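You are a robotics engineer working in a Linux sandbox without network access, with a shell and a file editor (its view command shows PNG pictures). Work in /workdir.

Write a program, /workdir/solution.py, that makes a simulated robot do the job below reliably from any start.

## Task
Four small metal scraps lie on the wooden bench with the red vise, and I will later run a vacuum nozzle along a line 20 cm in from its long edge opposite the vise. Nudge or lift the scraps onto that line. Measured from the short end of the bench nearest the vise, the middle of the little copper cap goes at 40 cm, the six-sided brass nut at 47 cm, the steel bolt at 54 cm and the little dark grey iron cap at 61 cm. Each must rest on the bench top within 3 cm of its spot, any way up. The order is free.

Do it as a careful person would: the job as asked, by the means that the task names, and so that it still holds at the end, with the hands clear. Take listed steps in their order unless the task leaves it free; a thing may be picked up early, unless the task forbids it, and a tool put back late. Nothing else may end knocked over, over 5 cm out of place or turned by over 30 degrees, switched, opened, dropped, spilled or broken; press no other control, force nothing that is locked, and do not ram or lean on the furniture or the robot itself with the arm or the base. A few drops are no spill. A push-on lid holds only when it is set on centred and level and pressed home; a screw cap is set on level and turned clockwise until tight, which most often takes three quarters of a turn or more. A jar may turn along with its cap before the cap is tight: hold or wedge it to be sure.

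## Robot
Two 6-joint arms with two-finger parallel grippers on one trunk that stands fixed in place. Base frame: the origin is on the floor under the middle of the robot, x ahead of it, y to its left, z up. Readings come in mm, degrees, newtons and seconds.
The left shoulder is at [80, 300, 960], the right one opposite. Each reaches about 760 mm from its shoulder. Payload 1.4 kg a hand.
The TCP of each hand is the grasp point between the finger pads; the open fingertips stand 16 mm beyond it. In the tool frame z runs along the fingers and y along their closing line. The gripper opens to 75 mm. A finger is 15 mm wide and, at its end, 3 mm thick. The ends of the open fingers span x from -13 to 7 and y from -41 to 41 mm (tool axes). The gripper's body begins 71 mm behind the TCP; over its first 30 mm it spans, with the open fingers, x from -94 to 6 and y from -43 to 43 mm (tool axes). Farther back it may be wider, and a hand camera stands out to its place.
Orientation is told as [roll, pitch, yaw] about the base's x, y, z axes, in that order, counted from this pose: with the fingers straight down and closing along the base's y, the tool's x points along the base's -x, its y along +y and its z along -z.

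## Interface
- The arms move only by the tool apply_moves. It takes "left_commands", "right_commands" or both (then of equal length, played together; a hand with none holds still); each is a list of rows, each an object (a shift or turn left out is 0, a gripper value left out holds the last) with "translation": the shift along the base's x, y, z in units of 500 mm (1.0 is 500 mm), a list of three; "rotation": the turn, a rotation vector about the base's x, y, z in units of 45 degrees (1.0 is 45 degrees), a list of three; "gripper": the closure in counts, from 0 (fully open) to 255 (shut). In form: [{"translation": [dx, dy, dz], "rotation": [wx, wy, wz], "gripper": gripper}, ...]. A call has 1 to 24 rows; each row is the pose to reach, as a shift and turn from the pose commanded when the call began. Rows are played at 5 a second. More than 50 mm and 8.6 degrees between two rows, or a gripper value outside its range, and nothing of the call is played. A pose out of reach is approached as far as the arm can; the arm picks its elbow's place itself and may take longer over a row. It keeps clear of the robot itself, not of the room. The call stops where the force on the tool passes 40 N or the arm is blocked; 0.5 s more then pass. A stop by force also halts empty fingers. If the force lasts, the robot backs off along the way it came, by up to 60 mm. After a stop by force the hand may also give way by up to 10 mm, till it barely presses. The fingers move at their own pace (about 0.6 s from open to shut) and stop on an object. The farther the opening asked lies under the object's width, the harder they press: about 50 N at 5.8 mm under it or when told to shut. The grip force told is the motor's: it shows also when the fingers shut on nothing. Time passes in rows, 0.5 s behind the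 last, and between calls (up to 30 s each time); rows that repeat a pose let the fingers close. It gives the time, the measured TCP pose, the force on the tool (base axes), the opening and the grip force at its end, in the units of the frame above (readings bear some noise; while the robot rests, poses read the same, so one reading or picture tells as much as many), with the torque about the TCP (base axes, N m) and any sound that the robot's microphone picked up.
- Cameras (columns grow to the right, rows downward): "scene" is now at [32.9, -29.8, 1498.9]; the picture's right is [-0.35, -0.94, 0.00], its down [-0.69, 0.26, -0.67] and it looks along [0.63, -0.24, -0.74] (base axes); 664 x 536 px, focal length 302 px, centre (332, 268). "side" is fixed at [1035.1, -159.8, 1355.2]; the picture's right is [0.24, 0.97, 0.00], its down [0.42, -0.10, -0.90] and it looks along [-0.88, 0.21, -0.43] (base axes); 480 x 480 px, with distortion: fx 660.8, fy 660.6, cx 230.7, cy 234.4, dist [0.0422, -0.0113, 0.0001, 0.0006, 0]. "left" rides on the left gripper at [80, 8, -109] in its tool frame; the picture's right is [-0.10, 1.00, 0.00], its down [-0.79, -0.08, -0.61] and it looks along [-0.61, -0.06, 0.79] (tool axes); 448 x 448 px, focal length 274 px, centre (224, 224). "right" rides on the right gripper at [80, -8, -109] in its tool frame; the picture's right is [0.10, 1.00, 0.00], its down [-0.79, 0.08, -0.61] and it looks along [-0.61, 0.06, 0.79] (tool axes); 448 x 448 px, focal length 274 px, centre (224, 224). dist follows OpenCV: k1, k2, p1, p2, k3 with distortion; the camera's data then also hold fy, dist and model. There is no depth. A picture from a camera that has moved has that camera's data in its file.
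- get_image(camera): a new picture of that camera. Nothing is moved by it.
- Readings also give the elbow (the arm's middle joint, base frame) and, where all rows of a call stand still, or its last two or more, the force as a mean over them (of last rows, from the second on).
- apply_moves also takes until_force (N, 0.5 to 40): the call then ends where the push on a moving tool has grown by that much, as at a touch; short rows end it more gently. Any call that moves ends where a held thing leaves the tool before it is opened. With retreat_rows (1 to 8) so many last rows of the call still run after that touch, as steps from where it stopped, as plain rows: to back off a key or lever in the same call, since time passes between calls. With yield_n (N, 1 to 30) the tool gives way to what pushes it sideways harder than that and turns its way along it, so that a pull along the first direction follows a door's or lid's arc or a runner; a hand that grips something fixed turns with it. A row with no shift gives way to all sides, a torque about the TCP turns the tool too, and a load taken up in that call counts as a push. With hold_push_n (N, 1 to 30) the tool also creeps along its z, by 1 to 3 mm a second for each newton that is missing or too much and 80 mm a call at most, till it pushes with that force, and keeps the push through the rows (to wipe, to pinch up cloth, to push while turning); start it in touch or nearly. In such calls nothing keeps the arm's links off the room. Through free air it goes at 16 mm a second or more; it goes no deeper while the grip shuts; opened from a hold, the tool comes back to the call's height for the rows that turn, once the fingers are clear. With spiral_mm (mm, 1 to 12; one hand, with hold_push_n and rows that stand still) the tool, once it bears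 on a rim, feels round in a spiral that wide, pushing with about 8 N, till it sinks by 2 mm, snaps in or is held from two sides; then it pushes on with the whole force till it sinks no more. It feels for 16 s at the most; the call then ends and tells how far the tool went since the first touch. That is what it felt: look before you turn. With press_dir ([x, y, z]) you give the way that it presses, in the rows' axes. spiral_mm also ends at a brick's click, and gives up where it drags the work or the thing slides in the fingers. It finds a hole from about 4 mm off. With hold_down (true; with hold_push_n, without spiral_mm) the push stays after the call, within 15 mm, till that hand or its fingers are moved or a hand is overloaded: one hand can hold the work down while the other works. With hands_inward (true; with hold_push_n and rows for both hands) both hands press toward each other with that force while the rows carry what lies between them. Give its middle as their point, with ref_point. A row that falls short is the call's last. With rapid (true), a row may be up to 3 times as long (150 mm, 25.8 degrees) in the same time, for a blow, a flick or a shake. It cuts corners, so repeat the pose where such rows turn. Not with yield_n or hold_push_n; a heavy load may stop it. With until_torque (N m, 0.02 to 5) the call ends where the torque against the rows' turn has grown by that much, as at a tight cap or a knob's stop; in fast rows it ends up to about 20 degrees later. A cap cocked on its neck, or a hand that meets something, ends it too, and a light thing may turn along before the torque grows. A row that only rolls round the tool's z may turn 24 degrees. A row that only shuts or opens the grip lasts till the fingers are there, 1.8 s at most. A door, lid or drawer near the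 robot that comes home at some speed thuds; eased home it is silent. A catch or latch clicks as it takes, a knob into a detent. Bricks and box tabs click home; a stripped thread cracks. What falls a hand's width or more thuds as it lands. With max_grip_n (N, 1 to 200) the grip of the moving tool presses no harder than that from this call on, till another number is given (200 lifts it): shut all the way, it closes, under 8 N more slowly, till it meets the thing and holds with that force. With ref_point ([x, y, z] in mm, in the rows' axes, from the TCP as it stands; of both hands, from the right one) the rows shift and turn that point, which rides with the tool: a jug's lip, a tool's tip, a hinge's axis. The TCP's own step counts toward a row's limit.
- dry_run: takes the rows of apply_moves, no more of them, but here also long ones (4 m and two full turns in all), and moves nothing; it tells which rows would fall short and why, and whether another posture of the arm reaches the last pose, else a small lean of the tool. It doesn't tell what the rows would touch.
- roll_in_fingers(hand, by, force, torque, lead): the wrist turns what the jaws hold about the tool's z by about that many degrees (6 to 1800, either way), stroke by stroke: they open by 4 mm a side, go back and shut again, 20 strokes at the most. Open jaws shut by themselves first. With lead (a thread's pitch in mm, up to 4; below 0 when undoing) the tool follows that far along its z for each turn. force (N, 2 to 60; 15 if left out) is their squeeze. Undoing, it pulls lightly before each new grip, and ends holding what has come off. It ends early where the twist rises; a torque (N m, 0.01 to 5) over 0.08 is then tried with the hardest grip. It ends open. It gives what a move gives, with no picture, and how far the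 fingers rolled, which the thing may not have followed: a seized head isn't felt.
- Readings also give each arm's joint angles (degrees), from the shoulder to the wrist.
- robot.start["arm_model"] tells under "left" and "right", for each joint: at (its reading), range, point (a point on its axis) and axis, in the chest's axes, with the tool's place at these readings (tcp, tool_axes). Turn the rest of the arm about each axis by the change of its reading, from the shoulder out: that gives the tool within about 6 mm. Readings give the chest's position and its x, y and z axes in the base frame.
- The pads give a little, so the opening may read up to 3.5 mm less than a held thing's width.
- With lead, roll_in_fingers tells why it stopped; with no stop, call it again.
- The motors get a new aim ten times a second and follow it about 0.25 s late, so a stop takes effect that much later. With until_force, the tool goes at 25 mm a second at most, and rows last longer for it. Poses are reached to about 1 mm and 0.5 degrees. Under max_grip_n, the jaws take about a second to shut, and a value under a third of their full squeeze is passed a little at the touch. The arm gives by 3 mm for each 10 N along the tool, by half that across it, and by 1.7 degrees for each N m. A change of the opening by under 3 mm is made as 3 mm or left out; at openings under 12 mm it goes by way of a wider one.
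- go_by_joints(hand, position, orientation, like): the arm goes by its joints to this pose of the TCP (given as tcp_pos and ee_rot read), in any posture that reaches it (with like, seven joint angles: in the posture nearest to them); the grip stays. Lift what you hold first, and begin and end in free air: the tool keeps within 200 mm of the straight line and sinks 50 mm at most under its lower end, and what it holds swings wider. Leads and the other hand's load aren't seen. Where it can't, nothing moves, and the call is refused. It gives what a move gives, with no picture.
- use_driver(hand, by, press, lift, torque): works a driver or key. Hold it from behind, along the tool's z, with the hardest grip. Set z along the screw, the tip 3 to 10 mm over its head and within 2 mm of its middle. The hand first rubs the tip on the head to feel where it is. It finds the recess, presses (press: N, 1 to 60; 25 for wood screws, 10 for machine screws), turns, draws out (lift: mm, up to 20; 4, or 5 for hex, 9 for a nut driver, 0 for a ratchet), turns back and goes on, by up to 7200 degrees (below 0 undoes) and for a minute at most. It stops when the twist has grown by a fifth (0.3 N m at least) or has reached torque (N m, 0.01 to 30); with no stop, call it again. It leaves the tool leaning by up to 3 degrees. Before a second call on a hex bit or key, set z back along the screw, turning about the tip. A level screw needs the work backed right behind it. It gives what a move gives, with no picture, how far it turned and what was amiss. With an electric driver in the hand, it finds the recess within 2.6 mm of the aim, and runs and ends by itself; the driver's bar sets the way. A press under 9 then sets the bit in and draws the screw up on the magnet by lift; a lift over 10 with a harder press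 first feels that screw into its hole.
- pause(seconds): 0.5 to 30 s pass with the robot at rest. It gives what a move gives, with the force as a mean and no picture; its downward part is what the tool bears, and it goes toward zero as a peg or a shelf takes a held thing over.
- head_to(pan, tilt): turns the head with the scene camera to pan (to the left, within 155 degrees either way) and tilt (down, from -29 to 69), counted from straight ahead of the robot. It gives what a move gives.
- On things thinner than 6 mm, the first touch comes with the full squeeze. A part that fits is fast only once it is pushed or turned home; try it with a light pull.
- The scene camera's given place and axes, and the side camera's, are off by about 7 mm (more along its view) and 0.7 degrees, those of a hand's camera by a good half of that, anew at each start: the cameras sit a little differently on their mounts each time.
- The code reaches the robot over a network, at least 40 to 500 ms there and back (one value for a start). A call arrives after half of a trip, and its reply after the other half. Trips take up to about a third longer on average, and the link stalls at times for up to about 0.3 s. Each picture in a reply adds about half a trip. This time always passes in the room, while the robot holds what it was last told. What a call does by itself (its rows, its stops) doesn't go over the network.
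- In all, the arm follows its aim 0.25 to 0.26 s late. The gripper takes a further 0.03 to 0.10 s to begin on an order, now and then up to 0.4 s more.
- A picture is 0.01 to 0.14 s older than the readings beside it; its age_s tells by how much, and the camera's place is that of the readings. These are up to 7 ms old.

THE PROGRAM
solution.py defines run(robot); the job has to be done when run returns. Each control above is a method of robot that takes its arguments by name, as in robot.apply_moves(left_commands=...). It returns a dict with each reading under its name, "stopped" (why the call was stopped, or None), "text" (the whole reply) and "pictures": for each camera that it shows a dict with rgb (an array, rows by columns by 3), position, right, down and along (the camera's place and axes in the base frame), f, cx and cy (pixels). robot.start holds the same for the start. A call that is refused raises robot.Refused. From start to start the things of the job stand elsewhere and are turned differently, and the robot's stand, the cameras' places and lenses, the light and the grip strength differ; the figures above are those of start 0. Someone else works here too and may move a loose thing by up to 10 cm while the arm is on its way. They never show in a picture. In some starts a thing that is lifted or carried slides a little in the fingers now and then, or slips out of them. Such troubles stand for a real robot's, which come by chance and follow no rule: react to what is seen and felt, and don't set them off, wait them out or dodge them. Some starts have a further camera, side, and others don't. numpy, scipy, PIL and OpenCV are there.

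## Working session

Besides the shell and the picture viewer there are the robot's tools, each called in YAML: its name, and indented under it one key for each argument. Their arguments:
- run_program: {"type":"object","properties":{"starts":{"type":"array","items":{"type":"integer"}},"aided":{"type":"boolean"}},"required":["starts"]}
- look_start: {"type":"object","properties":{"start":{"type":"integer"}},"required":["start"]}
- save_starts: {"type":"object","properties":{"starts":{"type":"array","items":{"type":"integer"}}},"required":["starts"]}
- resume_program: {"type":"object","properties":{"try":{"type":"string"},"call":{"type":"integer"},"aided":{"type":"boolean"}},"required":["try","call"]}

Start 0 reads:
time_s: 0.0
left_tcp_pos: [305.2, 299.6, 884.6]
left_ee_rot: [-0.5, 0.1, 0.0]
left_contact_force: [0.3, 0.6, 0.3]
left_moment: [-0.01, 0.0, 0.0]
left_width: 75.0
left_grip_force: 0.0
left_joint angles: [-0.2, 7.9, 0.0, 118.4, 53.8, 89.5, -0.2]
left_elbow: [115.7, 299.9, 1221.0]
right_tcp_pos: [305.8, -300.0, 884.1]
right_ee_rot: [-0.4, -0.1, 0.6]
right_contact_force: [-0.7, 0.3, 0.3]
right_moment: [0.0, 0.0, 0.0]
right_width: 75.0
right_grip_force: 0.0
right_joint angles: [0.3, 7.9, 0.0, 118.4, 53.6, 90.4, -0.3]
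right_elbow: [116.1, -299.9, 1220.9]
chest position: [-0.1, 0.1, 960.1]
chest axes: [[1.0, 0.0, 0.0], [0.0, 1.0, 0.0], [0.0, 0.0, 1.0]]
head pan, tilt: [-20.7, 47.9]
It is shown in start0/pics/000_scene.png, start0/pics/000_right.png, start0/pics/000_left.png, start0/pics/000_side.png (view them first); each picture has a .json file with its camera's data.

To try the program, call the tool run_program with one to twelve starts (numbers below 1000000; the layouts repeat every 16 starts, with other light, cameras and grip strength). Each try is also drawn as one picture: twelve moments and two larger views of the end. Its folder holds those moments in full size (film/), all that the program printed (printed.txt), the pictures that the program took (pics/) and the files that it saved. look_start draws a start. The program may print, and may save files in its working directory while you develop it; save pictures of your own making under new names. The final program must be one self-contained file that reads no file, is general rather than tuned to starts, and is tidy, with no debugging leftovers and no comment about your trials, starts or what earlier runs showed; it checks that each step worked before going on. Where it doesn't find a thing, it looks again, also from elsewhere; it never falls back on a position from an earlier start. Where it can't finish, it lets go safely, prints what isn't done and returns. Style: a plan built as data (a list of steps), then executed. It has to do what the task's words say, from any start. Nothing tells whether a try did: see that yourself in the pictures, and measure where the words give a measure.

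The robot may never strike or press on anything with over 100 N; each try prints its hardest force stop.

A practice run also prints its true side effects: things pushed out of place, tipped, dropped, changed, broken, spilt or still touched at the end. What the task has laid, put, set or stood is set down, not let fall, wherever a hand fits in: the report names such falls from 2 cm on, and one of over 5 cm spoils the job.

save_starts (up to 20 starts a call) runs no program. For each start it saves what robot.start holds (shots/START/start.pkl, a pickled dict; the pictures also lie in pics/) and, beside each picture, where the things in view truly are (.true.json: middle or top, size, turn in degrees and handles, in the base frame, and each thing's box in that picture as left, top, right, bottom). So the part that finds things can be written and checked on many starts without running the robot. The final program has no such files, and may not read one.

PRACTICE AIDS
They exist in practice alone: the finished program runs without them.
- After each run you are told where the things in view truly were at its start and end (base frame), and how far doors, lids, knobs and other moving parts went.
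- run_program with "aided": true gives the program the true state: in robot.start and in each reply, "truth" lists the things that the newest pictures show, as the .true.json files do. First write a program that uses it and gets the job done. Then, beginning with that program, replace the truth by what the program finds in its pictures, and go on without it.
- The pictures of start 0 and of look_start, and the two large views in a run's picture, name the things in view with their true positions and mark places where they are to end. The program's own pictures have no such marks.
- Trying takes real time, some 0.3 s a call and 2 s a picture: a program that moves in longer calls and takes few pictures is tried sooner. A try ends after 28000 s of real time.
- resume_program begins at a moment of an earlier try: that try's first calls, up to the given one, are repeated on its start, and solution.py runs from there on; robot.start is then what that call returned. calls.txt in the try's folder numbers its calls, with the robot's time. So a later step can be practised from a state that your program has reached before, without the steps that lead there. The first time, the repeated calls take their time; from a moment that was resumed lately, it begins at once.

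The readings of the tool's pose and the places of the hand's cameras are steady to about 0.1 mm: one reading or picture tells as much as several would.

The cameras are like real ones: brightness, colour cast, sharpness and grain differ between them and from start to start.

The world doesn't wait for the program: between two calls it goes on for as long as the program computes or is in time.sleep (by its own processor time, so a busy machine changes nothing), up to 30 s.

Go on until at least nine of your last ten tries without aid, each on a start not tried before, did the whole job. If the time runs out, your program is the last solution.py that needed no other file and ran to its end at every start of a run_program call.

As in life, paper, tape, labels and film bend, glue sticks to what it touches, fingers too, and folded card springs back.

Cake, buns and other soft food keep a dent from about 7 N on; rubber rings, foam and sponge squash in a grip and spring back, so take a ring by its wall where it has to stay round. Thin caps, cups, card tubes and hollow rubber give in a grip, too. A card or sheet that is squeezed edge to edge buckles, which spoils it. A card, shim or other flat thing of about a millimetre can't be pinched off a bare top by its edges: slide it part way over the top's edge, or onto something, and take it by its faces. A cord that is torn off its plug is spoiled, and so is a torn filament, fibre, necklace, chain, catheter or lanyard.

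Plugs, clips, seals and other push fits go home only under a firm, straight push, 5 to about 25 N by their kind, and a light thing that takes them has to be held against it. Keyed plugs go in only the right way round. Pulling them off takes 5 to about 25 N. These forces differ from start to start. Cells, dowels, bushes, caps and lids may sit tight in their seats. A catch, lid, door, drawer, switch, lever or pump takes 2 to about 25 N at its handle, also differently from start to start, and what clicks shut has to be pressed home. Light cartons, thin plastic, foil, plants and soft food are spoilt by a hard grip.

```bash
cd /workdir; ls -laR . | head -60; for f in start0/pics/*.json; do echo $f; cat $f; echo; done; nproc; free -g; python3 -c "import cv2, scipy, numpy; print(cv2.__version__, scipy.__version__, numpy.__version__)"; pip list 2>/dev/null
```

```text
.:
total 16
drwxr-xr-x  4 agent agent 4096 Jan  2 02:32 .
drwxr-xr-x 22 root  root  4096 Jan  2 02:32 ..
drwxr-xr-x  2 agent agent 4096 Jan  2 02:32 pics
drwxr-xr-x  3 agent agent 4096 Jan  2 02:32 start0

./pics:
total 8
drwxr-xr-x 2 agent agent 4096 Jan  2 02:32 .
drwxr-xr-x 4 agent agent 4096 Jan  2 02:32 ..

./start0:
total 12
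drwxr-xr-x 3 agent agent 4096 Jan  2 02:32 .
drwxr-xr-x 4 agent agent 4096 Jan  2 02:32 ..
drwxr-xr-x 2 agent agent 4096 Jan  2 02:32 pics

./start0/pics:
total 1396
drwxr-xr-x 2 agent agent   4096 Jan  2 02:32 .
drwxr-xr-x 3 agent agent   4096 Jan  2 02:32 ..
-rw-r--r-- 1 agent agent    197 Jan  1  1970 000_left.json
-rw-r--r-- 1 agent agent 272799 Jan  1  1970 000_left.png
-rw-r--r-- 1 agent agent    197 Jan  1  1970 000_right.json
-rw-r--r-- 1 agent agent 239241 Jan  1  1970 000_right.png
-rw-r--r-- 1 agent agent    196 Jan  1  1970 000_scene.json
-rw-r--r-- 1 agent agent 574124 Jan  1  1970 000_scene.png
-rw-r--r-- 1 agent agent    273 Jan  1  1970 000_side.json
-rw-r--r-- 1 agent agent 307265 Jan  1  1970 000_side.png
start0/pics/000_left.json
{"position": [225.6, 308.9, 992.6], "right": [0.0974, 0.9953, -0.0074], "down": [0.7877, -0.0725, 0.6118], "along": [0.6083, -0.0654, -0.7911], "f": 274.0, "cx": 224.0, "cy": 224.0, "age_s": 0.022}
start0/pics/000_right.json
{"position": [225.8, -308.3, 994.0], "right": [-0.1075, 0.9942, -0.0053], "down": [0.7853, 0.0881, 0.6129], "along": [0.6097, 0.0618, -0.7902], "f": 274.0, "cx": 224.0, "cy": 224.0, "age_s": 0.053}
start0/pics/000_scene.json
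{"position": [32.9, -29.8, 1498.9], "right": [-0.3528, -0.9357, 0.0], "down": [-0.6948, 0.2619, -0.6698], "along": [0.6268, -0.2363, -0.7425], "f": 302.2, "cx": 332.0, "cy": 268.0, "age_s": 0.049}
start0/pics/000_side.json
{"position": [1035.1, -159.8, 1355.2], "right": [0.238, 0.9713, 0.0], "down": [0.421, -0.1032, -0.9012], "along": [-0.8753, 0.2145, -0.4335], "f": 660.8, "cx": 230.7, "cy": 234.4, "fy": 660.6, "dist": [0.0422, -0.0113, 0.0001, 0.0006, 0], "model": "radial", "age_s": 0.065}
2
               total        used        free      shared  buff/cache   available
Mem:               3           0           3           0           0           3
Swap:              0           0           0
4.12.0 1.16.1 2.3.5
```

View /workdir/start0/pics/000_scene.png

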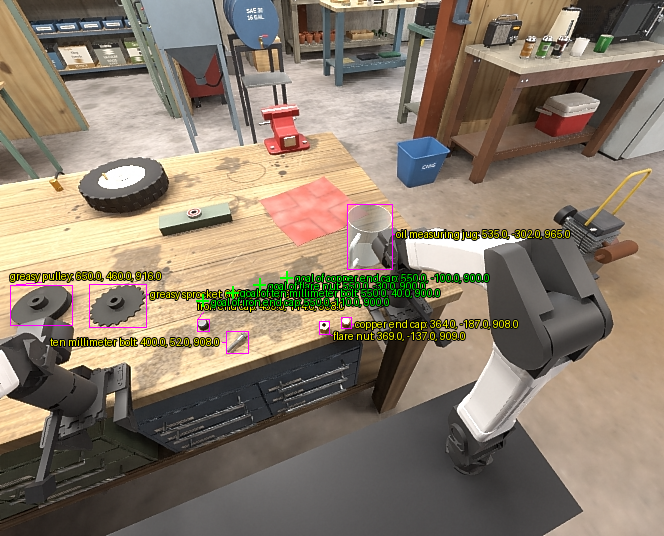

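View /workdir/start0/pics/000_right.png

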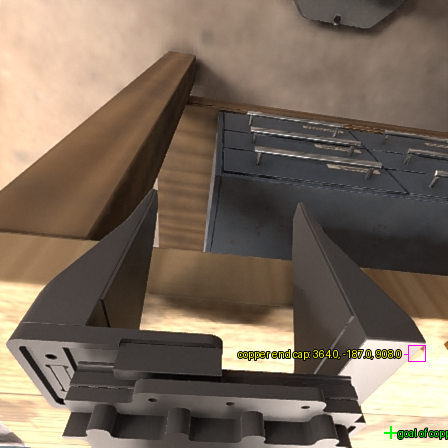

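View /workdir/start0/pics/000_left.png

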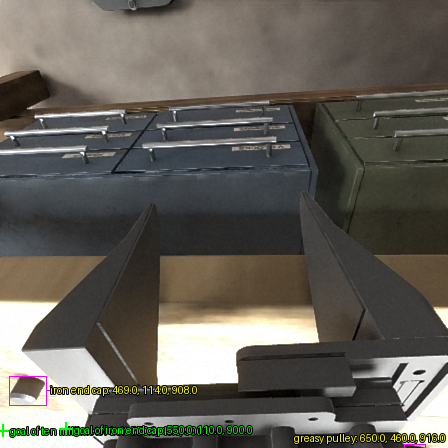

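View /workdir/start0/pics/000_side.png

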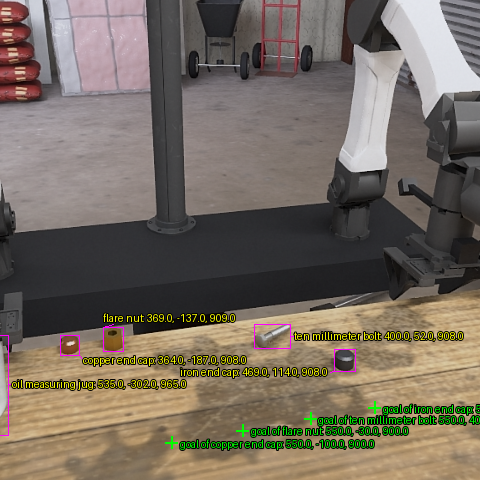

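save_starts:
  starts: [0,1,2,3,4,5,6,7,8,9,10,11,12,13,14,15]

```text
shots/0: start.pkl, pics/000_scene.true.json, pics/000_right.true.json, pics/000_left.true.json, pics/000_side.true.json
shots/1: start.pkl, pics/000_scene.true.json, pics/000_right.true.json, pics/000_left.true.json, pics/000_side.true.json
shots/2: start.pkl, pics/000_scene.true.json, pics/000_right.true.json, pics/000_left.true.json, pics/000_side.true.json
shots/3: start.pkl, pics/000_scene.true.json, pics/000_right.true.json, pics/000_left.true.json, pics/000_side.true.json
shots/4: start.pkl, pics/000_scene.true.json, pics/000_right.true.json, pics/000_left.true.json, pics/000_side.true.json
shots/5: start.pkl, pics/000_scene.true.json, pics/000_right.true.json, pics/000_left.true.json, pics/000_side.true.json
shots/6: start.pkl, pics/000_scene.true.json, pics/000_right.true.json, pics/000_left.true.json, pics/000_side.true.json
shots/7: start.pkl, pics/000_scene.true.json, pics/000_right.true.json, pics/000_left.true.json, pics/000_side.true.json
shots/8: start.pkl, pics/000_scene.true.json, pics/000_right.true.json, pics/000_left.true.json, pics/000_side.true.json
shots/9: start.pkl, pics/000_scene.true.json, pics/000_right.true.json, pics/000_left.true.json, pics/000_side.true.json
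shots/10: start.pkl, pics/000_scene.true.json, pics/000_right.true.json, pics/000_left.true.json, pics/000_side.true.json
shots/11: start.pkl, pics/000_scene.true.json, pics/000_right.true.json, pics/000_left.true.json, pics/000_side.true.json
shots/12: start.pkl, pics/000_scene.true.json, pics/000_right.true.json, pics/000_left.true.json, pics/000_side.true.json
shots/13: start.pkl, pics/000_scene.true.json, pics/000_right.true.json, pics/000_left.true.json, pics/000_side.true.json
shots/14: start.pkl, pics/000_scene.true.json, pics/000_right.true.json, pics/000_left.true.json, pics/000_side.true.json
shots/15: start.pkl, pics/000_scene.true.json, pics/000_right.true.json, pics/000_left.true.json, pics/000_side.true.json
```

```bash
cd /workdir; ls shots/0 shots/0/pics; cat shots/0/pics/000_scene.true.json; echo; python3 -c "
import pickle, numpy as np
d=pickle.load(open('shots/0/start.pkl','rb'))
for k,v in d.items():
    if k=='pictures':
        for c,p in v.items(): print(c,{a:(b if a!='rgb' else b.shape) for a,b in p.items()})
    else: print(k,':',v)
"
```

```text
shots/0:
pics
start.pkl

shots/0/pics:
000_left.json
000_left.png
000_left.true.json
000_right.json
000_right.png
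000_right.true.json
000_scene.json
000_scene.png
000_scene.true.json
000_side.json
000_side.png
000_side.true.json
{"time_s": 0.0, "things": [{"name": "copper end cap", "centre": [364.0, -187.0, 908.0], "size": [20.0, 20.0, 15.0], "yaw": 150.0, "tilt": 0, "foot_top_z": [900.0, 915.0], "box": [341, 317, 351, 328]}, {"name": "island bench top", "top": [825.0, 450.0, 900.0], "size": [1840.0, 910.0], "yaw": 90.0}, {"name": "flare nut", "centre": [369.0, -137.0, 909.0], "size": [24.0, 21.0, 18.0], "yaw": -32.0, "tilt": 0, "foot_top_z": [900.0, 918.0], "box": [319, 321, 329, 334]}, {"name": "ten millimeter bolt", "centre": [400.0, 52.0, 908.0], "size": [52.0, 18.0, 15.0], "yaw": 120.0, "tilt": 0, "foot_top_z": [900.0, 916.0], "box": [226, 331, 248, 353]}, {"name": "iron end cap", "centre": [469.0, 114.0, 908.0], "size": [21.0, 21.0, 16.0], "yaw": -127.0, "tilt": 0, "foot_top_z": [900.0, 916.0], "box": [197, 319, 209, 331]}, {"name": "oil measuring jug", "centre": [535.0, -302.0, 965.0], "size": [157.0, 107.0, 130.0], "yaw": 130.0, "tilt": 0, "foot_top_z": [900.0, 1030.0], "box": [347, 204, 392, 269]}, {"name": "greasy sprocket", "centre": [600.0, 300.0, 910.0], "size": [120.0, 120.0, 20.0], "yaw": 90.0, "tilt": 0, "foot_top_z": [900.0, 920.0], "box": [89, 284, 146, 327]}, {"name": "greasy pulley", "centre": [650.0, 460.0, 916.0], "size": [106.0, 106.0, 32.0], "yaw": 90.0, "tilt": 0, "foot_top_z": [900.0, 932.0], "box": [10, 285, 72, 325]}]}
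stopped : None
text : time_s: 0.0
left_tcp_pos: [305.2, 299.6, 884.6]
left_ee_rot: [-0.5, 0.1, 0.0]
left_contact_force: [0.3, 0.6, 0.3]
left_moment: [-0.01, 0.0, 0.0]
left_width: 75.0
left_grip_force: 0.0
left_joint angles: [-0.2, 7.9, 0.0, 118.4, 53.8, 89.5, -0.2]
left_elbow: [115.7, 299.9, 1221.0]
right_tcp_pos: [305.8, -300.0, 884.1]
right_ee_rot: [-0.4, -0.1, 0.6]
right_contact_force: [-0.7, 0.3, 0.3]
right_moment: [0.0, 0.0, 0.0]
right_width: 75.0
right_grip_force: 0.0
right_joint angles: [0.3, 7.9, 0.0, 118.4, 53.6, 90.4, -0.3]
right_elbow: [116.1, -299.9, 1220.9]
chest position: [-0.1, 0.1, 960.1]
chest axes: [[1.0, 0.0, 0.0], [0.0, 1.0, 0.0], [0.0, 0.0, 1.0]]
head pan, tilt: [-20.7, 47.9]
time_s : 0.0
left_tcp_pos : [305.2, 299.6, 884.6]
left_ee_rot : [-0.5, 0.1, 0.0]
left_contact_force : [0.3, 0.6, 0.3]
left_moment : [-0.01, 0.0, 0.0]
left_width : 75.0
left_grip_force : 0.0
left_joint angles : [-0.2, 7.9, 0.0, 118.4, 53.8, 89.5, -0.2]
left_elbow : [115.7, 299.9, 1221.0]
right_tcp_pos : [305.8, -300.0, 884.1]
right_ee_rot : [-0.4, -0.1, 0.6]
right_contact_force : [-0.7, 0.3, 0.3]
right_moment : [0.0, 0.0, 0.0]
right_width : 75.0
right_grip_force : 0.0
right_joint angles : [0.3, 7.9, 0.0, 118.4, 53.6, 90.4, -0.3]
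right_elbow : [116.1, -299.9, 1220.9]
chest position : [-0.1, 0.1, 960.1]
chest axes : [[1.0, 0.0, 0.0], [0.0, 1.0, 0.0], [0.0, 0.0, 1.0]]
head pan, tilt : [-20.7, 47.9]
scene {'position': array([  32.9,  -29.8, 1498.9]), 'right': array([-0.3528, -0.9357,  0.    ]), 'down': array([-0.6948,  0.2619, -0.6698]), 'along': array([ 0.6268, -0.2363, -0.7425]), 'f': 302.2, 'cx': 332.0, 'cy': 268.0, 'age_s': 0.049, 'rgb': (536, 664, 3)}
right {'position': array([ 225.8, -308.3,  994. ]), 'right': array([-0.1075,  0.9942, -0.0053]), 'down': array([0.7853, 0.0881, 0.6129]), 'along': array([ 0.6097,  0.0618, -0.7902]), 'f': 274.0, 'cx': 224.0, 'cy': 224.0, 'age_s': 0.053, 'rgb': (448, 448, 3)}
left {'position': array([225.6, 308.9, 992.6]), 'right': array([ 0.0974,  0.9953, -0.0074]), 'down': array([ 0.7877, -0.0725,  0.6118]), 'along': array([ 0.6083, -0.0654, -0.7911]), 'f': 274.0, 'cx': 224.0, 'cy': 224.0, 'age_s': 0.022, 'rgb': (448, 448, 3)}
side {'position': array([1035.1, -159.8, 1355.2]), 'right': array([0.238 , 0.9713, 0.    ]), 'down': array([ 0.421 , -0.1032, -0.9012]), 'along': array([-0.8753,  0.2145, -0.4335]), 'f': 660.8, 'cx': 230.7, 'cy': 234.4, 'fy': 660.6, 'dist': array([ 0.0422, -0.0113,  0.0001,  0.0006,  0.    ]), 'model': 'radial', 'age_s': 0.065, 'rgb': (480, 480, 3)}
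arm_model : {'left': {'at': [-0.21, 7.93, 0.0, 118.36, 53.79, 89.53, -0.24], 'range': [[-148.0, 173.0], [-88.0, 118.0], [0.0, 0.0], [2.0, 175.0], [-88.0, 88.0], [2.0, 178.0], [-118.0, 118.0]], 'point': [[60.0, 300.0, -40.9], [80.0, 300.0, 0.0], [80.0, 300.0, 0.0], [116.4, 300.2, 261.5], [349.4, 301.0, 164.8], [388.8, 301.2, 90.8], [349.3, 300.8, 55.5]], 'axis': [[0.0, 0.0, -1.0], [-0.0037, 1.0, 0.0], [0.0, 0.0, 0.0], [-0.0037, 1.0, 0.0], [-0.0037, 1.0, 0.0], [1.0, 0.0037, -0.0013], [0.0013, 0.0082, 1.0]], 'slides': [False, False, False, False, False, False, False], 'tcp': [305.1, 299.7, -75.4], 'tool_axes': [[-1.0, 0.0005, 0.0013], [0.0005, 1.0, -0.0082], [-0.0013, -0.0082, -1.0]]}, 'right': {'at': [0.3, 7.94, 0.0, 118.4, 53.57, 90.36, -0.26], 'range': [[-148.0, 173.0], [-88.0, 118.0], [0.0, 0.0], [2.0, 175.0], [-88.0, 88.0], [2.0, 178.0], [-118.0, 118.0]], 'point': [[60.0, -300.0, -40.9], [80.0, -299.9, 0.0], [80.0, -299.9, 0.0], [116.5, -299.7, 261.5], [349.4, -298.5, 164.6], [389.0, -298.3, 90.7], [349.6, -298.7, 55.3]], 'axis': [[0.0, 0.0, 1.0], [-0.0053, 1.0, 0.0], [0.0, 0.0, 0.0], [-0.0053, 1.0, 0.0], [-0.0053, 1.0, 0.0], [-1.0, -0.0053, -0.0015], [0.0015, -0.0062, -1.0]], 'slides': [False, False, False, False, False, False, False], 'tcp': [305.8, -299.9, -75.7], 'tool_axes': [[-1.0, -0.0098, -0.0015], [-0.0098, 0.9999, -0.0063], [0.0015, -0.0062, -1.0]]}}
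```

```bash
cd /workdir; cat > mont.py <<'E'
import pickle, numpy as np, cv2
for g in range(4):
    ims=[]
    for s in range(4*g,4*g+4):
        d=pickle.load(open(f'shots/{s}/start.pkl','rb'))
        im=d['pictures']['scene']['rgb'][:,:,::-1].copy()
        cv2.putText(im,str(s),(10,30),0,1,(0,255,255),2)
        ims.append(im)
    cv2.imwrite(f'm{g}.png',np.vstack([np.hstack(ims[:2]),np.hstack(ims[2:])]))
E
python3 mont.py
```

```text
(no output)
```

View /workdir/m0.png

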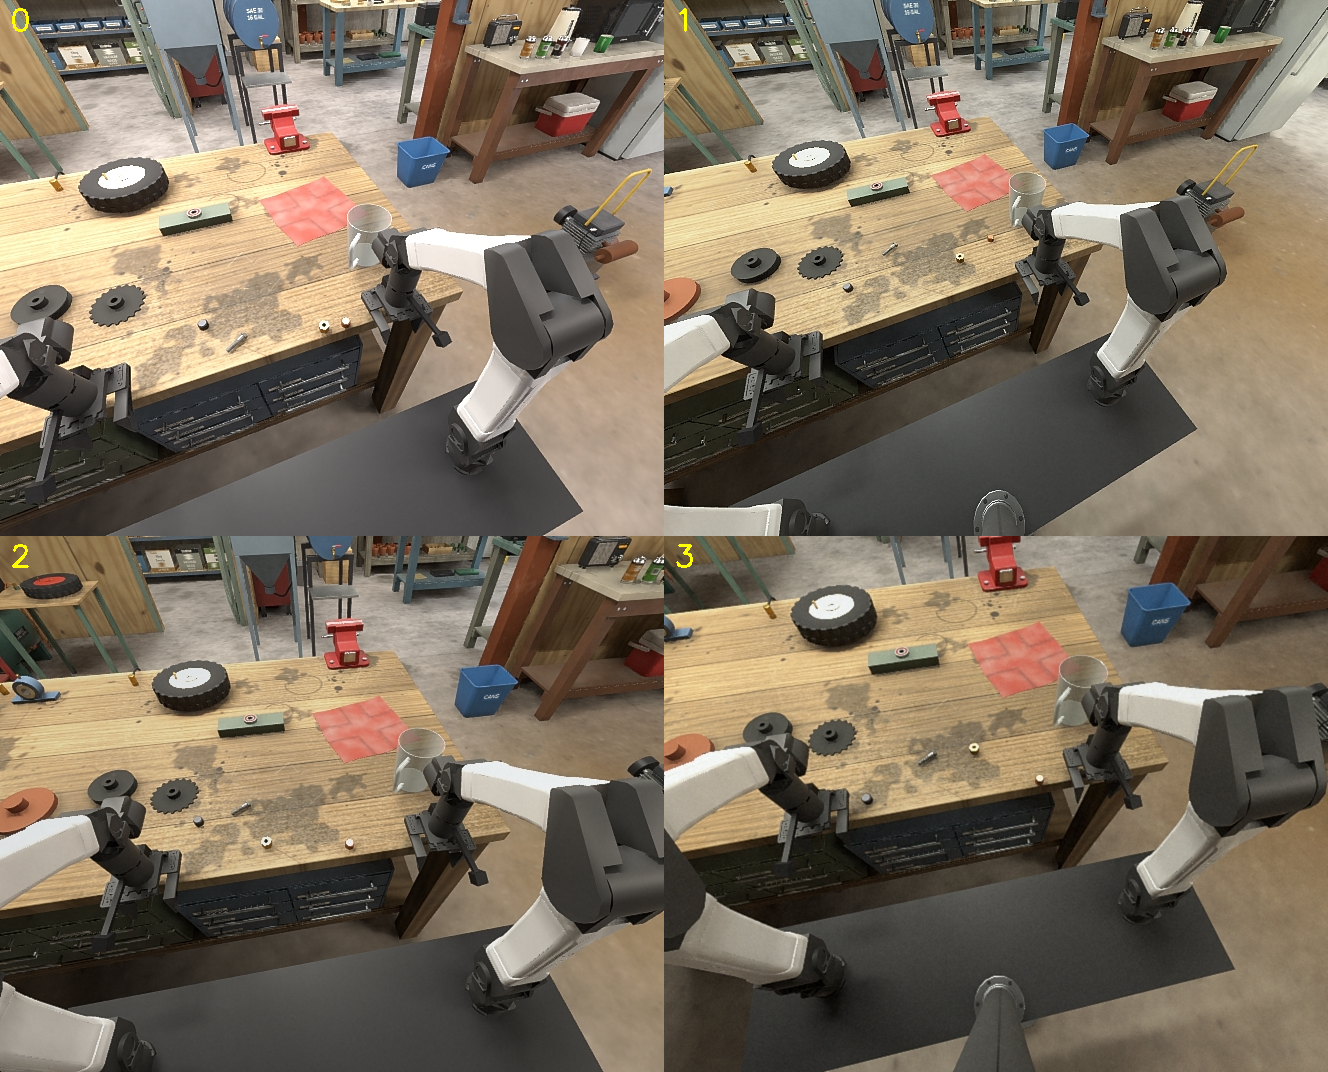

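View /workdir/m1.png

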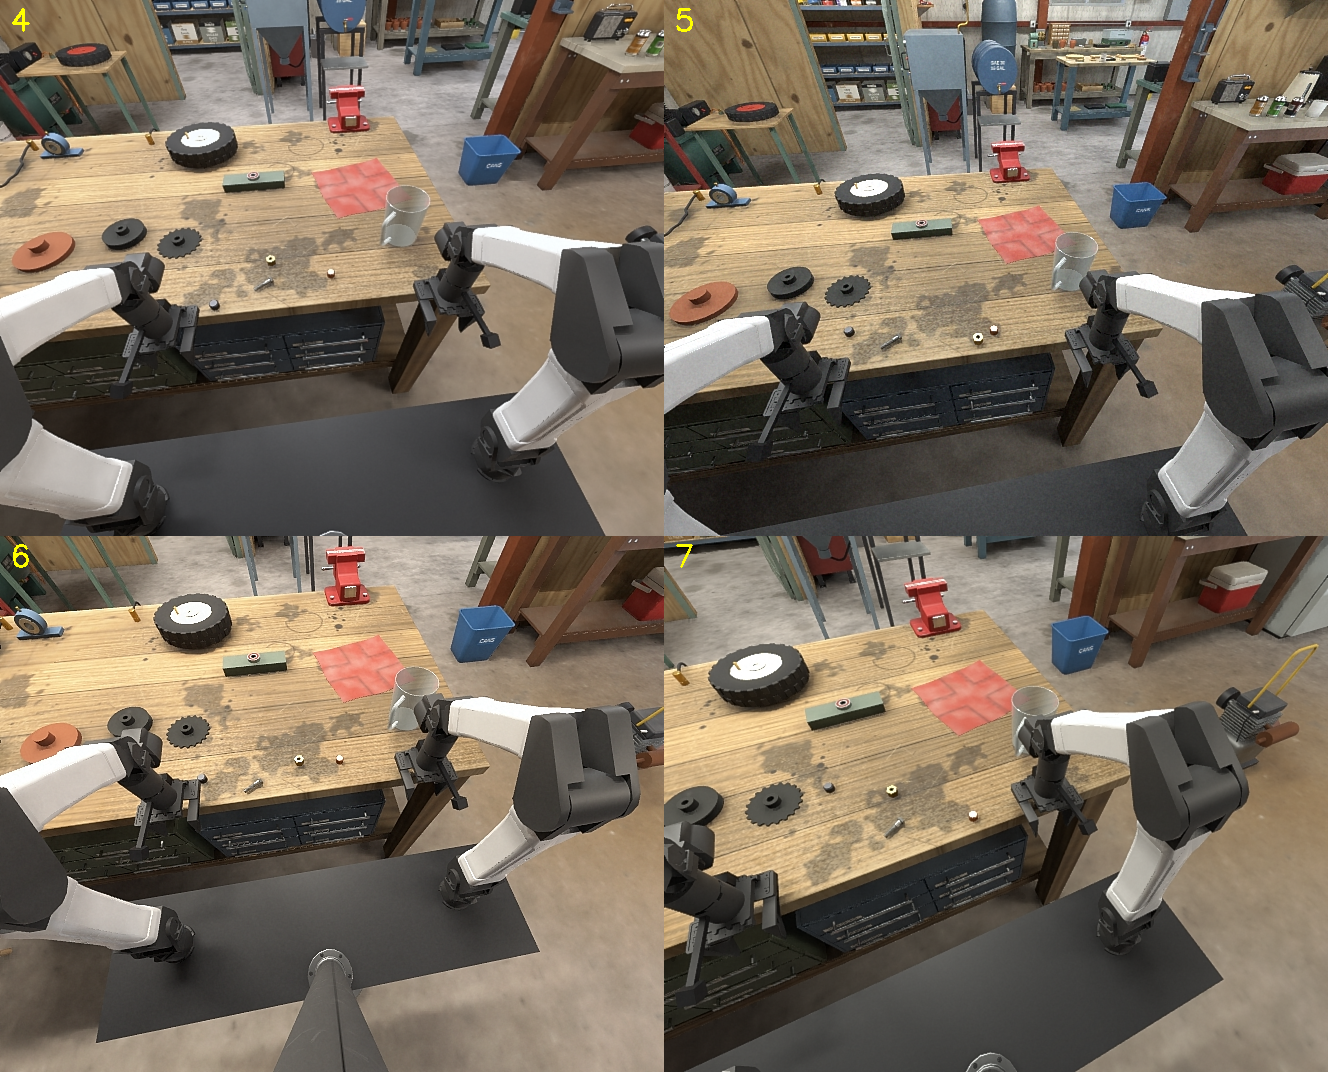

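View /workdir/m2.png

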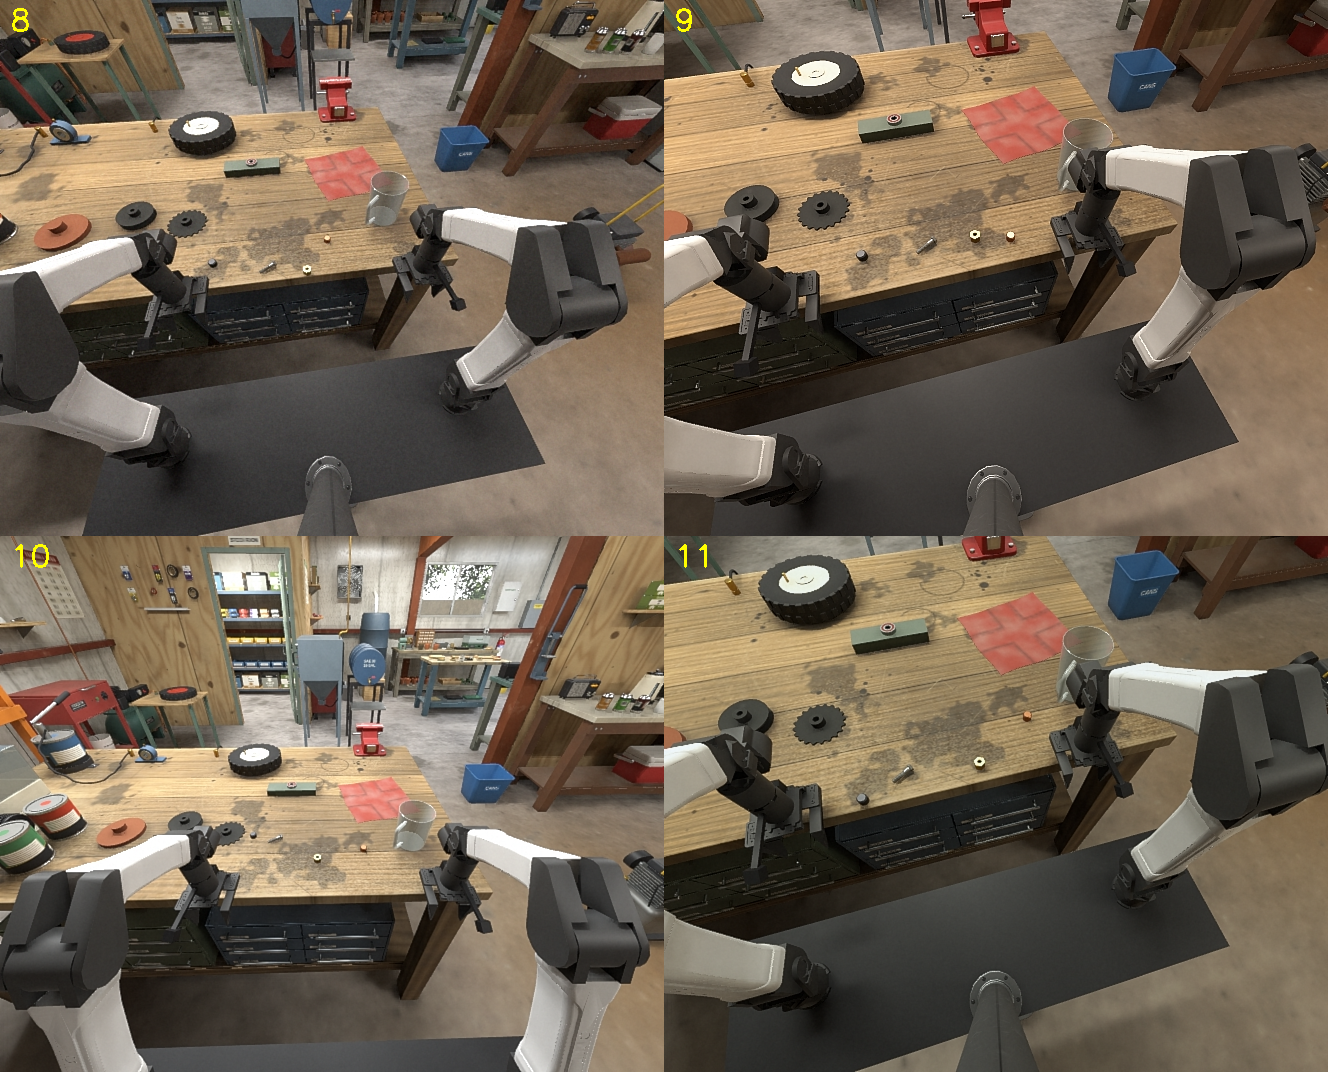

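View /workdir/m3.png

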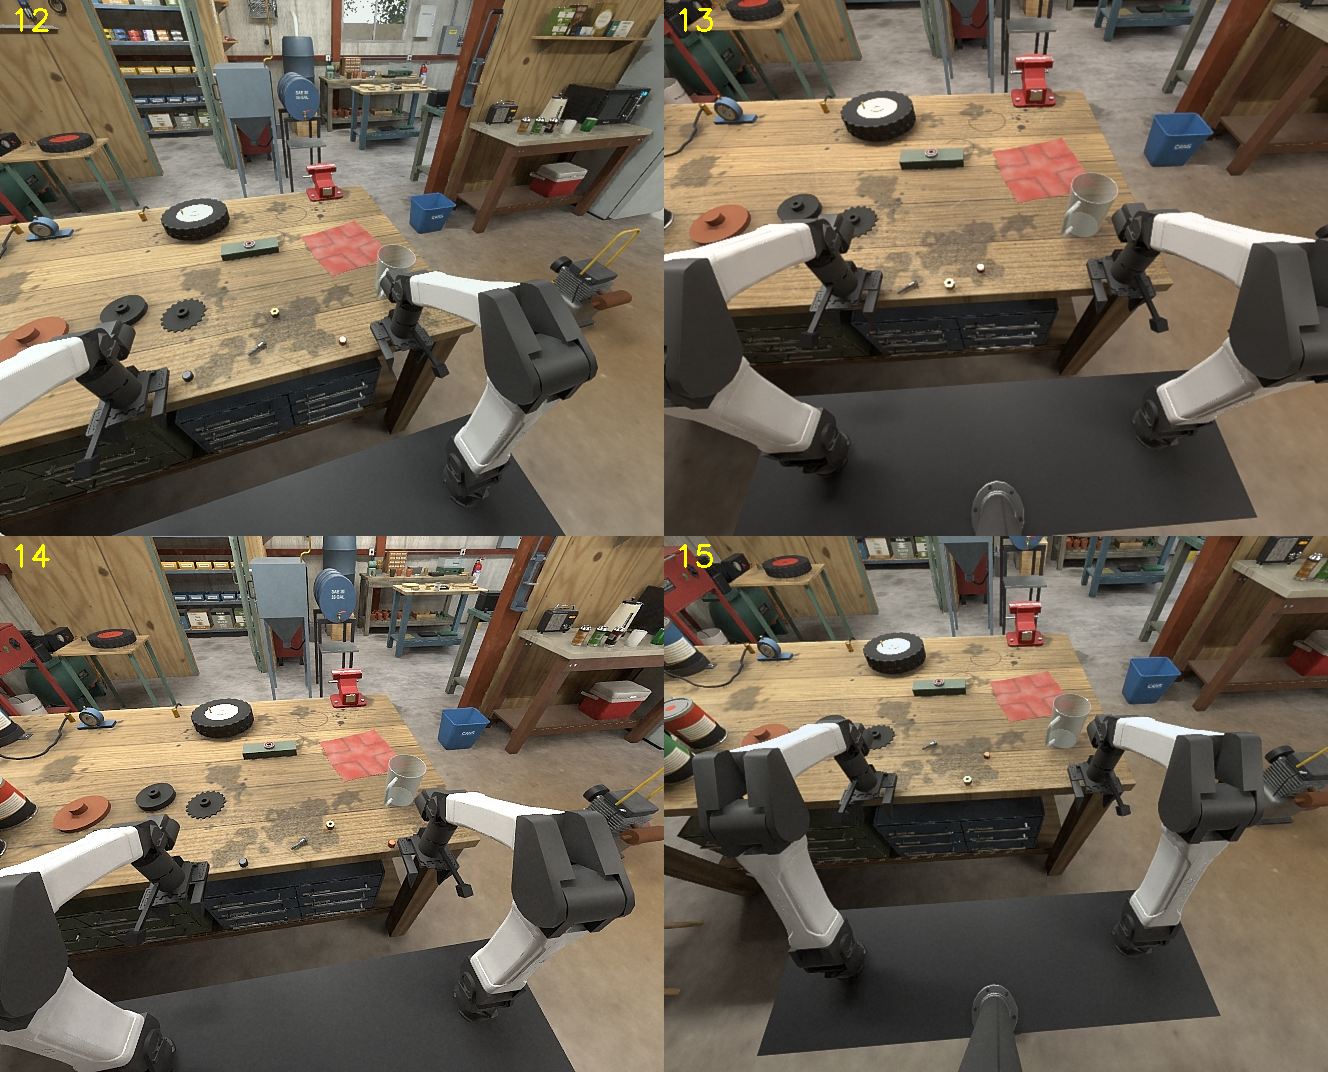

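```bash
cd /workdir; python3 -c "
import pickle, json, glob
for s in range(16):
    d=pickle.load(open(f'shots/{s}/start.pkl','rb'))
    T={}
    for f in glob.glob(f'shots/{s}/pics/*.true.json'):
        for t in json.load(open(f))['things']: T[t['name']]=t
    p=d['pictures']['scene']
    print(s,d['left_tcp_pos'],d['right_tcp_pos'],d['head pan, tilt'],p['f'],p['rgb'].shape,d['chest position'],list(d['pictures']))
    for n,t in sorted(T.items()): print('    ',n,t.get('centre',t.get('top')),t['size'],t['yaw'],t.get('tilt'))
"
```

```text
0 [305.2, 299.6, 884.6] [305.8, -300.0, 884.1] [-20.7, 47.9] 302.2 (536, 664, 3) [-0.1, 0.1, 960.1] ['scene', 'right', 'left', 'side']
     copper end cap [364.0, -187.0, 908.0] [20.0, 20.0, 15.0] 150.0 0
     flare nut [369.0, -137.0, 909.0] [24.0, 21.0, 18.0] -32.0 0
     greasy pulley [650.0, 460.0, 916.0] [106.0, 106.0, 32.0] 90.0 0
     greasy sprocket [600.0, 300.0, 910.0] [120.0, 120.0, 20.0] 90.0 0
     iron end cap [469.0, 114.0, 908.0] [21.0, 21.0, 16.0] -127.0 0
     island bench top [825.0, 450.0, 900.0] [1840.0, 910.0] 90.0 None
     oil measuring jug [535.0, -302.0, 965.0] [157.0, 107.0, 130.0] 130.0 0
     ten millimeter bolt [400.0, 52.0, 908.0] [52.0, 18.0, 15.0] 120.0 0
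1 [304.9, 300.4, 883.9] [305.6, -298.7, 884.1] [-23.1, 51.9] 261.1 (536, 664, 3) [0.1, 0.1, 960.0] ['scene', 'right', 'left', 'side']
     copper end cap [544.0, -229.0, 908.0] [20.0, 20.0, 15.0] -49.0 0
     flare nut [504.0, -118.0, 909.0] [24.0, 21.0, 18.0] 126.0 0
     greasy pulley [700.0, 410.0, 916.0] [106.0, 106.0, 32.0] 90.0 0
     greasy sprocket [650.0, 250.0, 910.0] [120.0, 120.0, 20.0] 90.0 0
     iron end cap [524.0, 184.0, 908.0] [21.0, 21.0, 16.0] -109.0 0
     island bench top [875.0, 400.0, 900.0] [1840.0, 910.0] 90.0 None
     oil measuring jug [585.0, -352.0, 965.0] [157.0, 107.0, 130.0] 130.0 0
     ten millimeter bolt [619.0, 62.0, 908.0] [52.0, 18.0, 15.0] 120.0 0
2 [305.0, 302.4, 884.3] [306.0, -300.5, 884.4] [-10.5, 50.6] 299.6 (536, 664, 3) [0.0, 0.0, 960.0] ['scene', 'right', 'left', 'side']
     copper end cap [377.0, -115.0, 908.0] [20.0, 20.0, 15.0] 127.0 0
     flare nut [411.0, 69.0, 909.0] [24.0, 21.0, 18.0] -50.0 0
     greasy pulley [650.0, 460.0, 916.0] [106.0, 106.0, 32.0] 90.0 0
     greasy sprocket [600.0, 300.0, 910.0] [120.0, 120.0, 20.0] 90.0 0
     iron end cap [500.0, 228.0, 908.0] [21.0, 21.0, 16.0] -148.0 0
     island bench top [825.0, 450.0, 900.0] [1840.0, 910.0] 90.0 None
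     oil measuring jug [535.0, -302.0, 965.0] [157.0, 107.0, 130.0] 130.0 0
     ten millimeter bolt [524.0, 131.0, 908.0] [52.0, 18.0, 15.0] 120.0 0
3 [305.8, 299.7, 884.4] [306.6, -300.1, 884.2] [-11.9, 62.9] 297.5 (536, 664, 3) [0.1, -0.1, 960.0] ['scene', 'right', 'left', 'side']
     copper end cap [362.0, -180.0, 908.0] [20.0, 20.0, 15.0] 133.0 0
     flare nut [479.0, -48.0, 909.0] [24.0, 21.0, 18.0] -125.0 0
     greasy pulley [650.0, 460.0, 916.0] [106.0, 106.0, 32.0] 90.0 0
     greasy sprocket [600.0, 300.0, 910.0] [120.0, 120.0, 20.0] 90.0 0
     iron end cap [393.0, 210.0, 908.0] [21.0, 21.0, 16.0] -18.0 0
     island bench top [825.0, 450.0, 900.0] [1840.0, 910.0] 90.0 None
     oil measuring jug [535.0, -302.0, 965.0] [157.0, 107.0, 130.0] 130.0 0
     ten millimeter bolt [479.0, 69.0, 908.0] [52.0, 18.0, 15.0] 120.0 0
4 [305.3, 302.6, 884.9] [306.4, -301.9, 884.4] [-6.8, 50.7] 289.8 (536, 664, 3) [-0.0, -0.0, 959.8] ['scene', 'right', 'left', 'side']
     copper end cap [482.0, -59.0, 908.0] [20.0, 20.0, 15.0] 5.0 0
     flare nut [543.0, 92.0, 909.0] [24.0, 21.0, 18.0] 98.0 0
     greasy pulley [700.0, 510.0, 916.0] [106.0, 106.0, 32.0] 90.0 0
     greasy sprocket [650.0, 350.0, 910.0] [120.0, 120.0, 20.0] 90.0 0
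     iron end cap [424.0, 223.0, 908.0] [21.0, 21.0, 16.0] -100.0 0
     island bench top [875.0, 500.0, 900.0] [1840.0, 910.0] 90.0 None
     oil measuring jug [585.0, -252.0, 965.0] [157.0, 107.0, 130.0] 130.0 0
     ten millimeter bolt [470.0, 111.0, 908.0] [52.0, 18.0, 15.0] 120.0 0
5 [307.1, 297.5, 885.7] [306.7, -300.0, 884.7] [-9.3, 42.8] 292.5 (536, 664, 3) [0.2, 0.1, 960.0] ['scene', 'right', 'left', 'side']
     copper end cap [454.0, -79.0, 908.0] [20.0, 20.0, 15.0] -94.0 0
     flare nut [434.0, -38.0, 909.0] [24.0, 21.0, 18.0] -80.0 0
     greasy pulley [700.0, 460.0, 916.0] [106.0, 106.0, 32.0] 90.0 0
     greasy sprocket [650.0, 300.0, 910.0] [120.0, 120.0, 20.0] 90.0 0
     iron end cap [504.0, 267.0, 908.0] [21.0, 21.0, 16.0] 4.0 0
     island bench top [875.0, 450.0, 900.0] [1840.0, 910.0] 90.0 None
     oil measuring jug [585.0, -302.0, 965.0] [157.0, 107.0, 130.0] 130.0 0
     ten millimeter bolt [460.0, 166.0, 908.0] [52.0, 18.0, 15.0] 120.0 0
6 [302.3, 302.2, 887.7] [305.7, -300.5, 884.0] [-9.3, 63.1] 267.8 (536, 664, 3) [0.1, 0.1, 959.9] ['scene', 'right', 'left', 'side']
     copper end cap [431.0, -104.0, 908.0] [20.0, 20.0, 15.0] 82.0 0
     flare nut [443.0, 2.0, 909.0] [24.0, 21.0, 18.0] -7.0 0
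     greasy pulley [650.0, 460.0, 916.0] [106.0, 106.0, 32.0] 90.0 0
     greasy sprocket [600.0, 300.0, 910.0] [120.0, 120.0, 20.0] 90.0 0
     iron end cap [429.0, 251.0, 908.0] [21.0, 21.0, 16.0] -112.0 0
     island bench top [825.0, 450.0, 900.0] [1840.0, 910.0] 90.0 None
     oil measuring jug [535.0, -302.0, 965.0] [157.0, 107.0, 130.0] 130.0 0
     ten millimeter bolt [387.0, 126.0, 908.0] [52.0, 18.0, 15.0] 120.0 0
7 [304.8, 299.9, 883.8] [306.5, -300.0, 884.3] [-23.6, 55.1] 318.6 (536, 664, 3) [0.0, 0.1, 960.1] ['scene', 'right', 'left', 'side']
     copper end cap [387.0, -145.0, 908.0] [20.0, 20.0, 15.0] 48.0 0
     flare nut [522.0, 0.0, 909.0] [24.0, 21.0, 18.0] 132.0 0
     greasy pulley [650.0, 410.0, 916.0] [106.0, 106.0, 32.0] 90.0 0
     greasy sprocket [600.0, 250.0, 910.0] [120.0, 120.0, 20.0] 90.0 0
     iron end cap [593.0, 131.0, 908.0] [21.0, 21.0, 16.0] -166.0 0
     island bench top [825.0, 400.0, 900.0] [1840.0, 910.0] 90.0 None
     oil measuring jug [535.0, -352.0, 965.0] [157.0, 107.0, 130.0] 130.0 0
     ten millimeter bolt [427.0, 21.0, 908.0] [52.0, 18.0, 15.0] 120.0 0
8 [308.1, 300.2, 884.5] [306.1, -302.2, 884.3] [-8.7, 56.4] 252.5 (536, 664, 3) [-0.2, -0.2, 959.8] ['scene', 'right', 'left', 'side']
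     copper end cap [519.0, -77.0, 908.0] [20.0, 20.0, 15.0] 130.0 0
     flare nut [414.0, -7.0, 909.0] [24.0, 21.0, 18.0] -101.0 0
     greasy pulley [700.0, 510.0, 916.0] [106.0, 106.0, 32.0] 90.0 0
     greasy sprocket [650.0, 350.0, 910.0] [120.0, 120.0, 20.0] 90.0 0
     iron end cap [477.0, 252.0, 908.0] [21.0, 21.0, 16.0] 33.0 0
     island bench top [875.0, 500.0, 900.0] [1840.0, 910.0] 90.0 None
     oil measuring jug [585.0, -252.0, 965.0] [157.0, 107.0, 130.0] 130.0 0
     ten millimeter bolt [441.0, 101.0, 908.0] [52.0, 18.0, 15.0] 120.0 0
9 [304.7, 302.4, 885.2] [307.0, -301.6, 884.2] [-15.4, 60.5] 313.6 (536, 664, 3) [-0.1, -0.1, 959.9] ['scene', 'right', 'left', 'side']
     copper end cap [409.0, -157.0, 908.0] [20.0, 20.0, 15.0] 177.0 0
     flare nut [428.0, -80.0, 909.0] [24.0, 21.0, 18.0] 79.0 0
     greasy pulley [650.0, 410.0, 916.0] [106.0, 106.0, 32.0] 90.0 0
     greasy sprocket [600.0, 250.0, 910.0] [120.0, 120.0, 20.0] 90.0 0
     iron end cap [442.0, 167.0, 908.0] [21.0, 21.0, 16.0] -99.0 0
     island bench top [825.0, 400.0, 900.0] [1840.0, 910.0] 90.0 None
     oil measuring jug [535.0, -352.0, 965.0] [157.0, 107.0, 130.0] 130.0 0
     rusty hand wheel [610.0, 610.0, 920.0] [135.0, 135.0, 40.0] 90.0 0
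     ten millimeter bolt [433.0, 30.0, 908.0] [52.0, 18.0, 15.0] 120.0 0
10 [393.2, 301.2, 892.3] [395.8, -301.2, 884.3] [-1.4, 37.2] 256.3 (536, 664, 3) [-0.1, -0.0, 960.0] ['scene', 'right', 'left', 'side']
     copper end cap [613.0, -110.0, 908.0] [20.0, 20.0, 15.0] 77.0 0
     flare nut [573.0, 36.0, 909.0] [24.0, 21.0, 18.0] 141.0 0
     greasy pulley [750.0, 510.0, 916.0] [106.0, 106.0, 32.0] 90.0 0
     greasy sprocket [700.0, 350.0, 910.0] [120.0, 120.0, 20.0] 90.0 0
     iron end cap [683.0, 256.0, 908.0] [21.0, 21.0, 16.0] 74.0 0
     island bench top [925.0, 500.0, 900.0] [1840.0, 910.0] 90.0 None
     oil measuring jug [635.0, -252.0, 965.0] [157.0, 107.0, 130.0] 130.0 0
     ten millimeter bolt [664.0, 180.0, 908.0] [52.0, 18.0, 15.0] 120.0 0
11 [306.3, 298.0, 884.8] [302.8, -299.8, 884.2] [-16.2, 63.9] 310.2 (536, 664, 3) [-0.1, 0.0, 960.0] ['scene', 'right', 'left', 'side']
     copper end cap [490.0, -225.0, 908.0] [20.0, 20.0, 15.0] -25.0 0
     flare nut [390.0, -84.0, 909.0] [24.0, 21.0, 18.0] 96.0 0
     greasy pulley [650.0, 410.0, 916.0] [106.0, 106.0, 32.0] 90.0 0
     greasy sprocket [600.0, 250.0, 910.0] [120.0, 120.0, 20.0] 90.0 0
     iron end cap [370.0, 168.0, 908.0] [21.0, 21.0, 16.0] -16.0 0
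     island bench top [825.0, 400.0, 900.0] [1840.0, 910.0] 90.0 None
     oil measuring jug [535.0, -352.0, 965.0] [157.0, 107.0, 130.0] 130.0 0
     rusty hand wheel [610.0, 610.0, 920.0] [135.0, 135.0, 40.0] 90.0 0
     ten millimeter bolt [409.0, 82.0, 908.0] [52.0, 18.0, 15.0] 120.0 0
12 [308.2, 299.5, 885.1] [306.1, -299.8, 884.4] [-15.7, 42.3] 261.6 (536, 664, 3) [0.1, 0.2, 959.8] ['scene', 'right', 'left', 'side']
     copper end cap [395.0, -162.0, 908.0] [20.0, 20.0, 15.0] -77.0 0
     flare nut [532.0, -2.0, 909.0] [24.0, 21.0, 18.0] -10.0 0
     greasy pulley [650.0, 410.0, 916.0] [106.0, 106.0, 32.0] 90.0 0
     greasy sprocket [600.0, 250.0, 910.0] [120.0, 120.0, 20.0] 90.0 0
     iron end cap [400.0, 215.0, 908.0] [21.0, 21.0, 16.0] 153.0 0
     island bench top [825.0, 400.0, 900.0] [1840.0, 910.0] 90.0 None
     oil measuring jug [535.0, -352.0, 965.0] [157.0, 107.0, 130.0] 130.0 0
     rusty hand wheel [610.0, 610.0, 920.0] [135.0, 135.0, 40.0] 90.0 0
     ten millimeter bolt [433.0, 56.0, 908.0] [52.0, 18.0, 15.0] 120.0 0
13 [307.0, 300.0, 884.7] [303.0, -298.1, 884.2] [-3.3, 56.5] 287.8 (536, 664, 3) [-0.1, -0.0, 959.9] ['scene', 'right', 'left', 'side']
     copper end cap [419.0, 10.0, 908.0] [20.0, 20.0, 15.0] 0.0 0
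     flare nut [377.0, 84.0, 909.0] [24.0, 21.0, 18.0] -6.0 0
     greasy pulley [650.0, 510.0, 916.0] [106.0, 106.0, 32.0] 90.0 0
     greasy sprocket [600.0, 350.0, 910.0] [120.0, 120.0, 20.0] 90.0 0
     iron end cap [389.0, 265.0, 908.0] [21.0, 21.0, 16.0] 162.0 0
     island bench top [825.0, 500.0, 900.0] [1840.0, 910.0] 90.0 None
     oil measuring jug [535.0, -252.0, 965.0] [157.0, 107.0, 130.0] 130.0 0
     ten millimeter bolt [378.0, 184.0, 908.0] [52.0, 18.0, 15.0] 120.0 0
14 [307.9, 297.8, 885.8] [307.1, -300.5, 884.6] [-8.6, 47.9] 259.4 (536, 664, 3) [0.1, 0.0, 960.3] ['scene', 'right', 'left', 'side']
     copper end cap [419.0, -238.0, 908.0] [20.0, 20.0, 15.0] 122.0 0
     flare nut [505.0, -78.0, 909.0] [24.0, 21.0, 18.0] 44.0 0
     greasy pulley [700.0, 460.0, 916.0] [106.0, 106.0, 32.0] 90.0 0
     greasy sprocket [650.0, 300.0, 910.0] [120.0, 120.0, 20.0] 90.0 0
     iron end cap [417.0, 164.0, 908.0] [21.0, 21.0, 16.0] -144.0 0
     island bench top [875.0, 450.0, 900.0] [1840.0, 910.0] 90.0 None
     oil measuring jug [585.0, -302.0, 965.0] [157.0, 107.0, 130.0] 130.0 0
     ten millimeter bolt [456.0, 18.0, 908.0] [52.0, 18.0, 15.0] 120.0 0
15 [397.6, 301.4, 886.6] [394.0, -303.2, 884.7] [-4.9, 57.2] 250.2 (536, 664, 3) [-0.1, -0.3, 959.9] ['scene', 'right', 'left', 'side']
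     copper end cap [585.0, -16.0, 908.0] [20.0, 20.0, 15.0] 94.0 0
     flare nut [486.0, 45.0, 909.0] [24.0, 21.0, 18.0] -60.0 0
     greasy pulley [750.0, 510.0, 916.0] [106.0, 106.0, 32.0] 90.0 0
     greasy sprocket [700.0, 350.0, 910.0] [120.0, 120.0, 20.0] 90.0 0
     iron end cap [498.0, 312.0, 908.0] [21.0, 21.0, 16.0] -42.0 0
     island bench top [925.0, 500.0, 900.0] [1840.0, 910.0] 90.0 None
     oil measuring jug [635.0, -252.0, 965.0] [157.0, 107.0, 130.0] 130.0 0
     ten millimeter bolt [643.0, 169.0, 908.0] [52.0, 18.0, 15.0] 120.0 0
```

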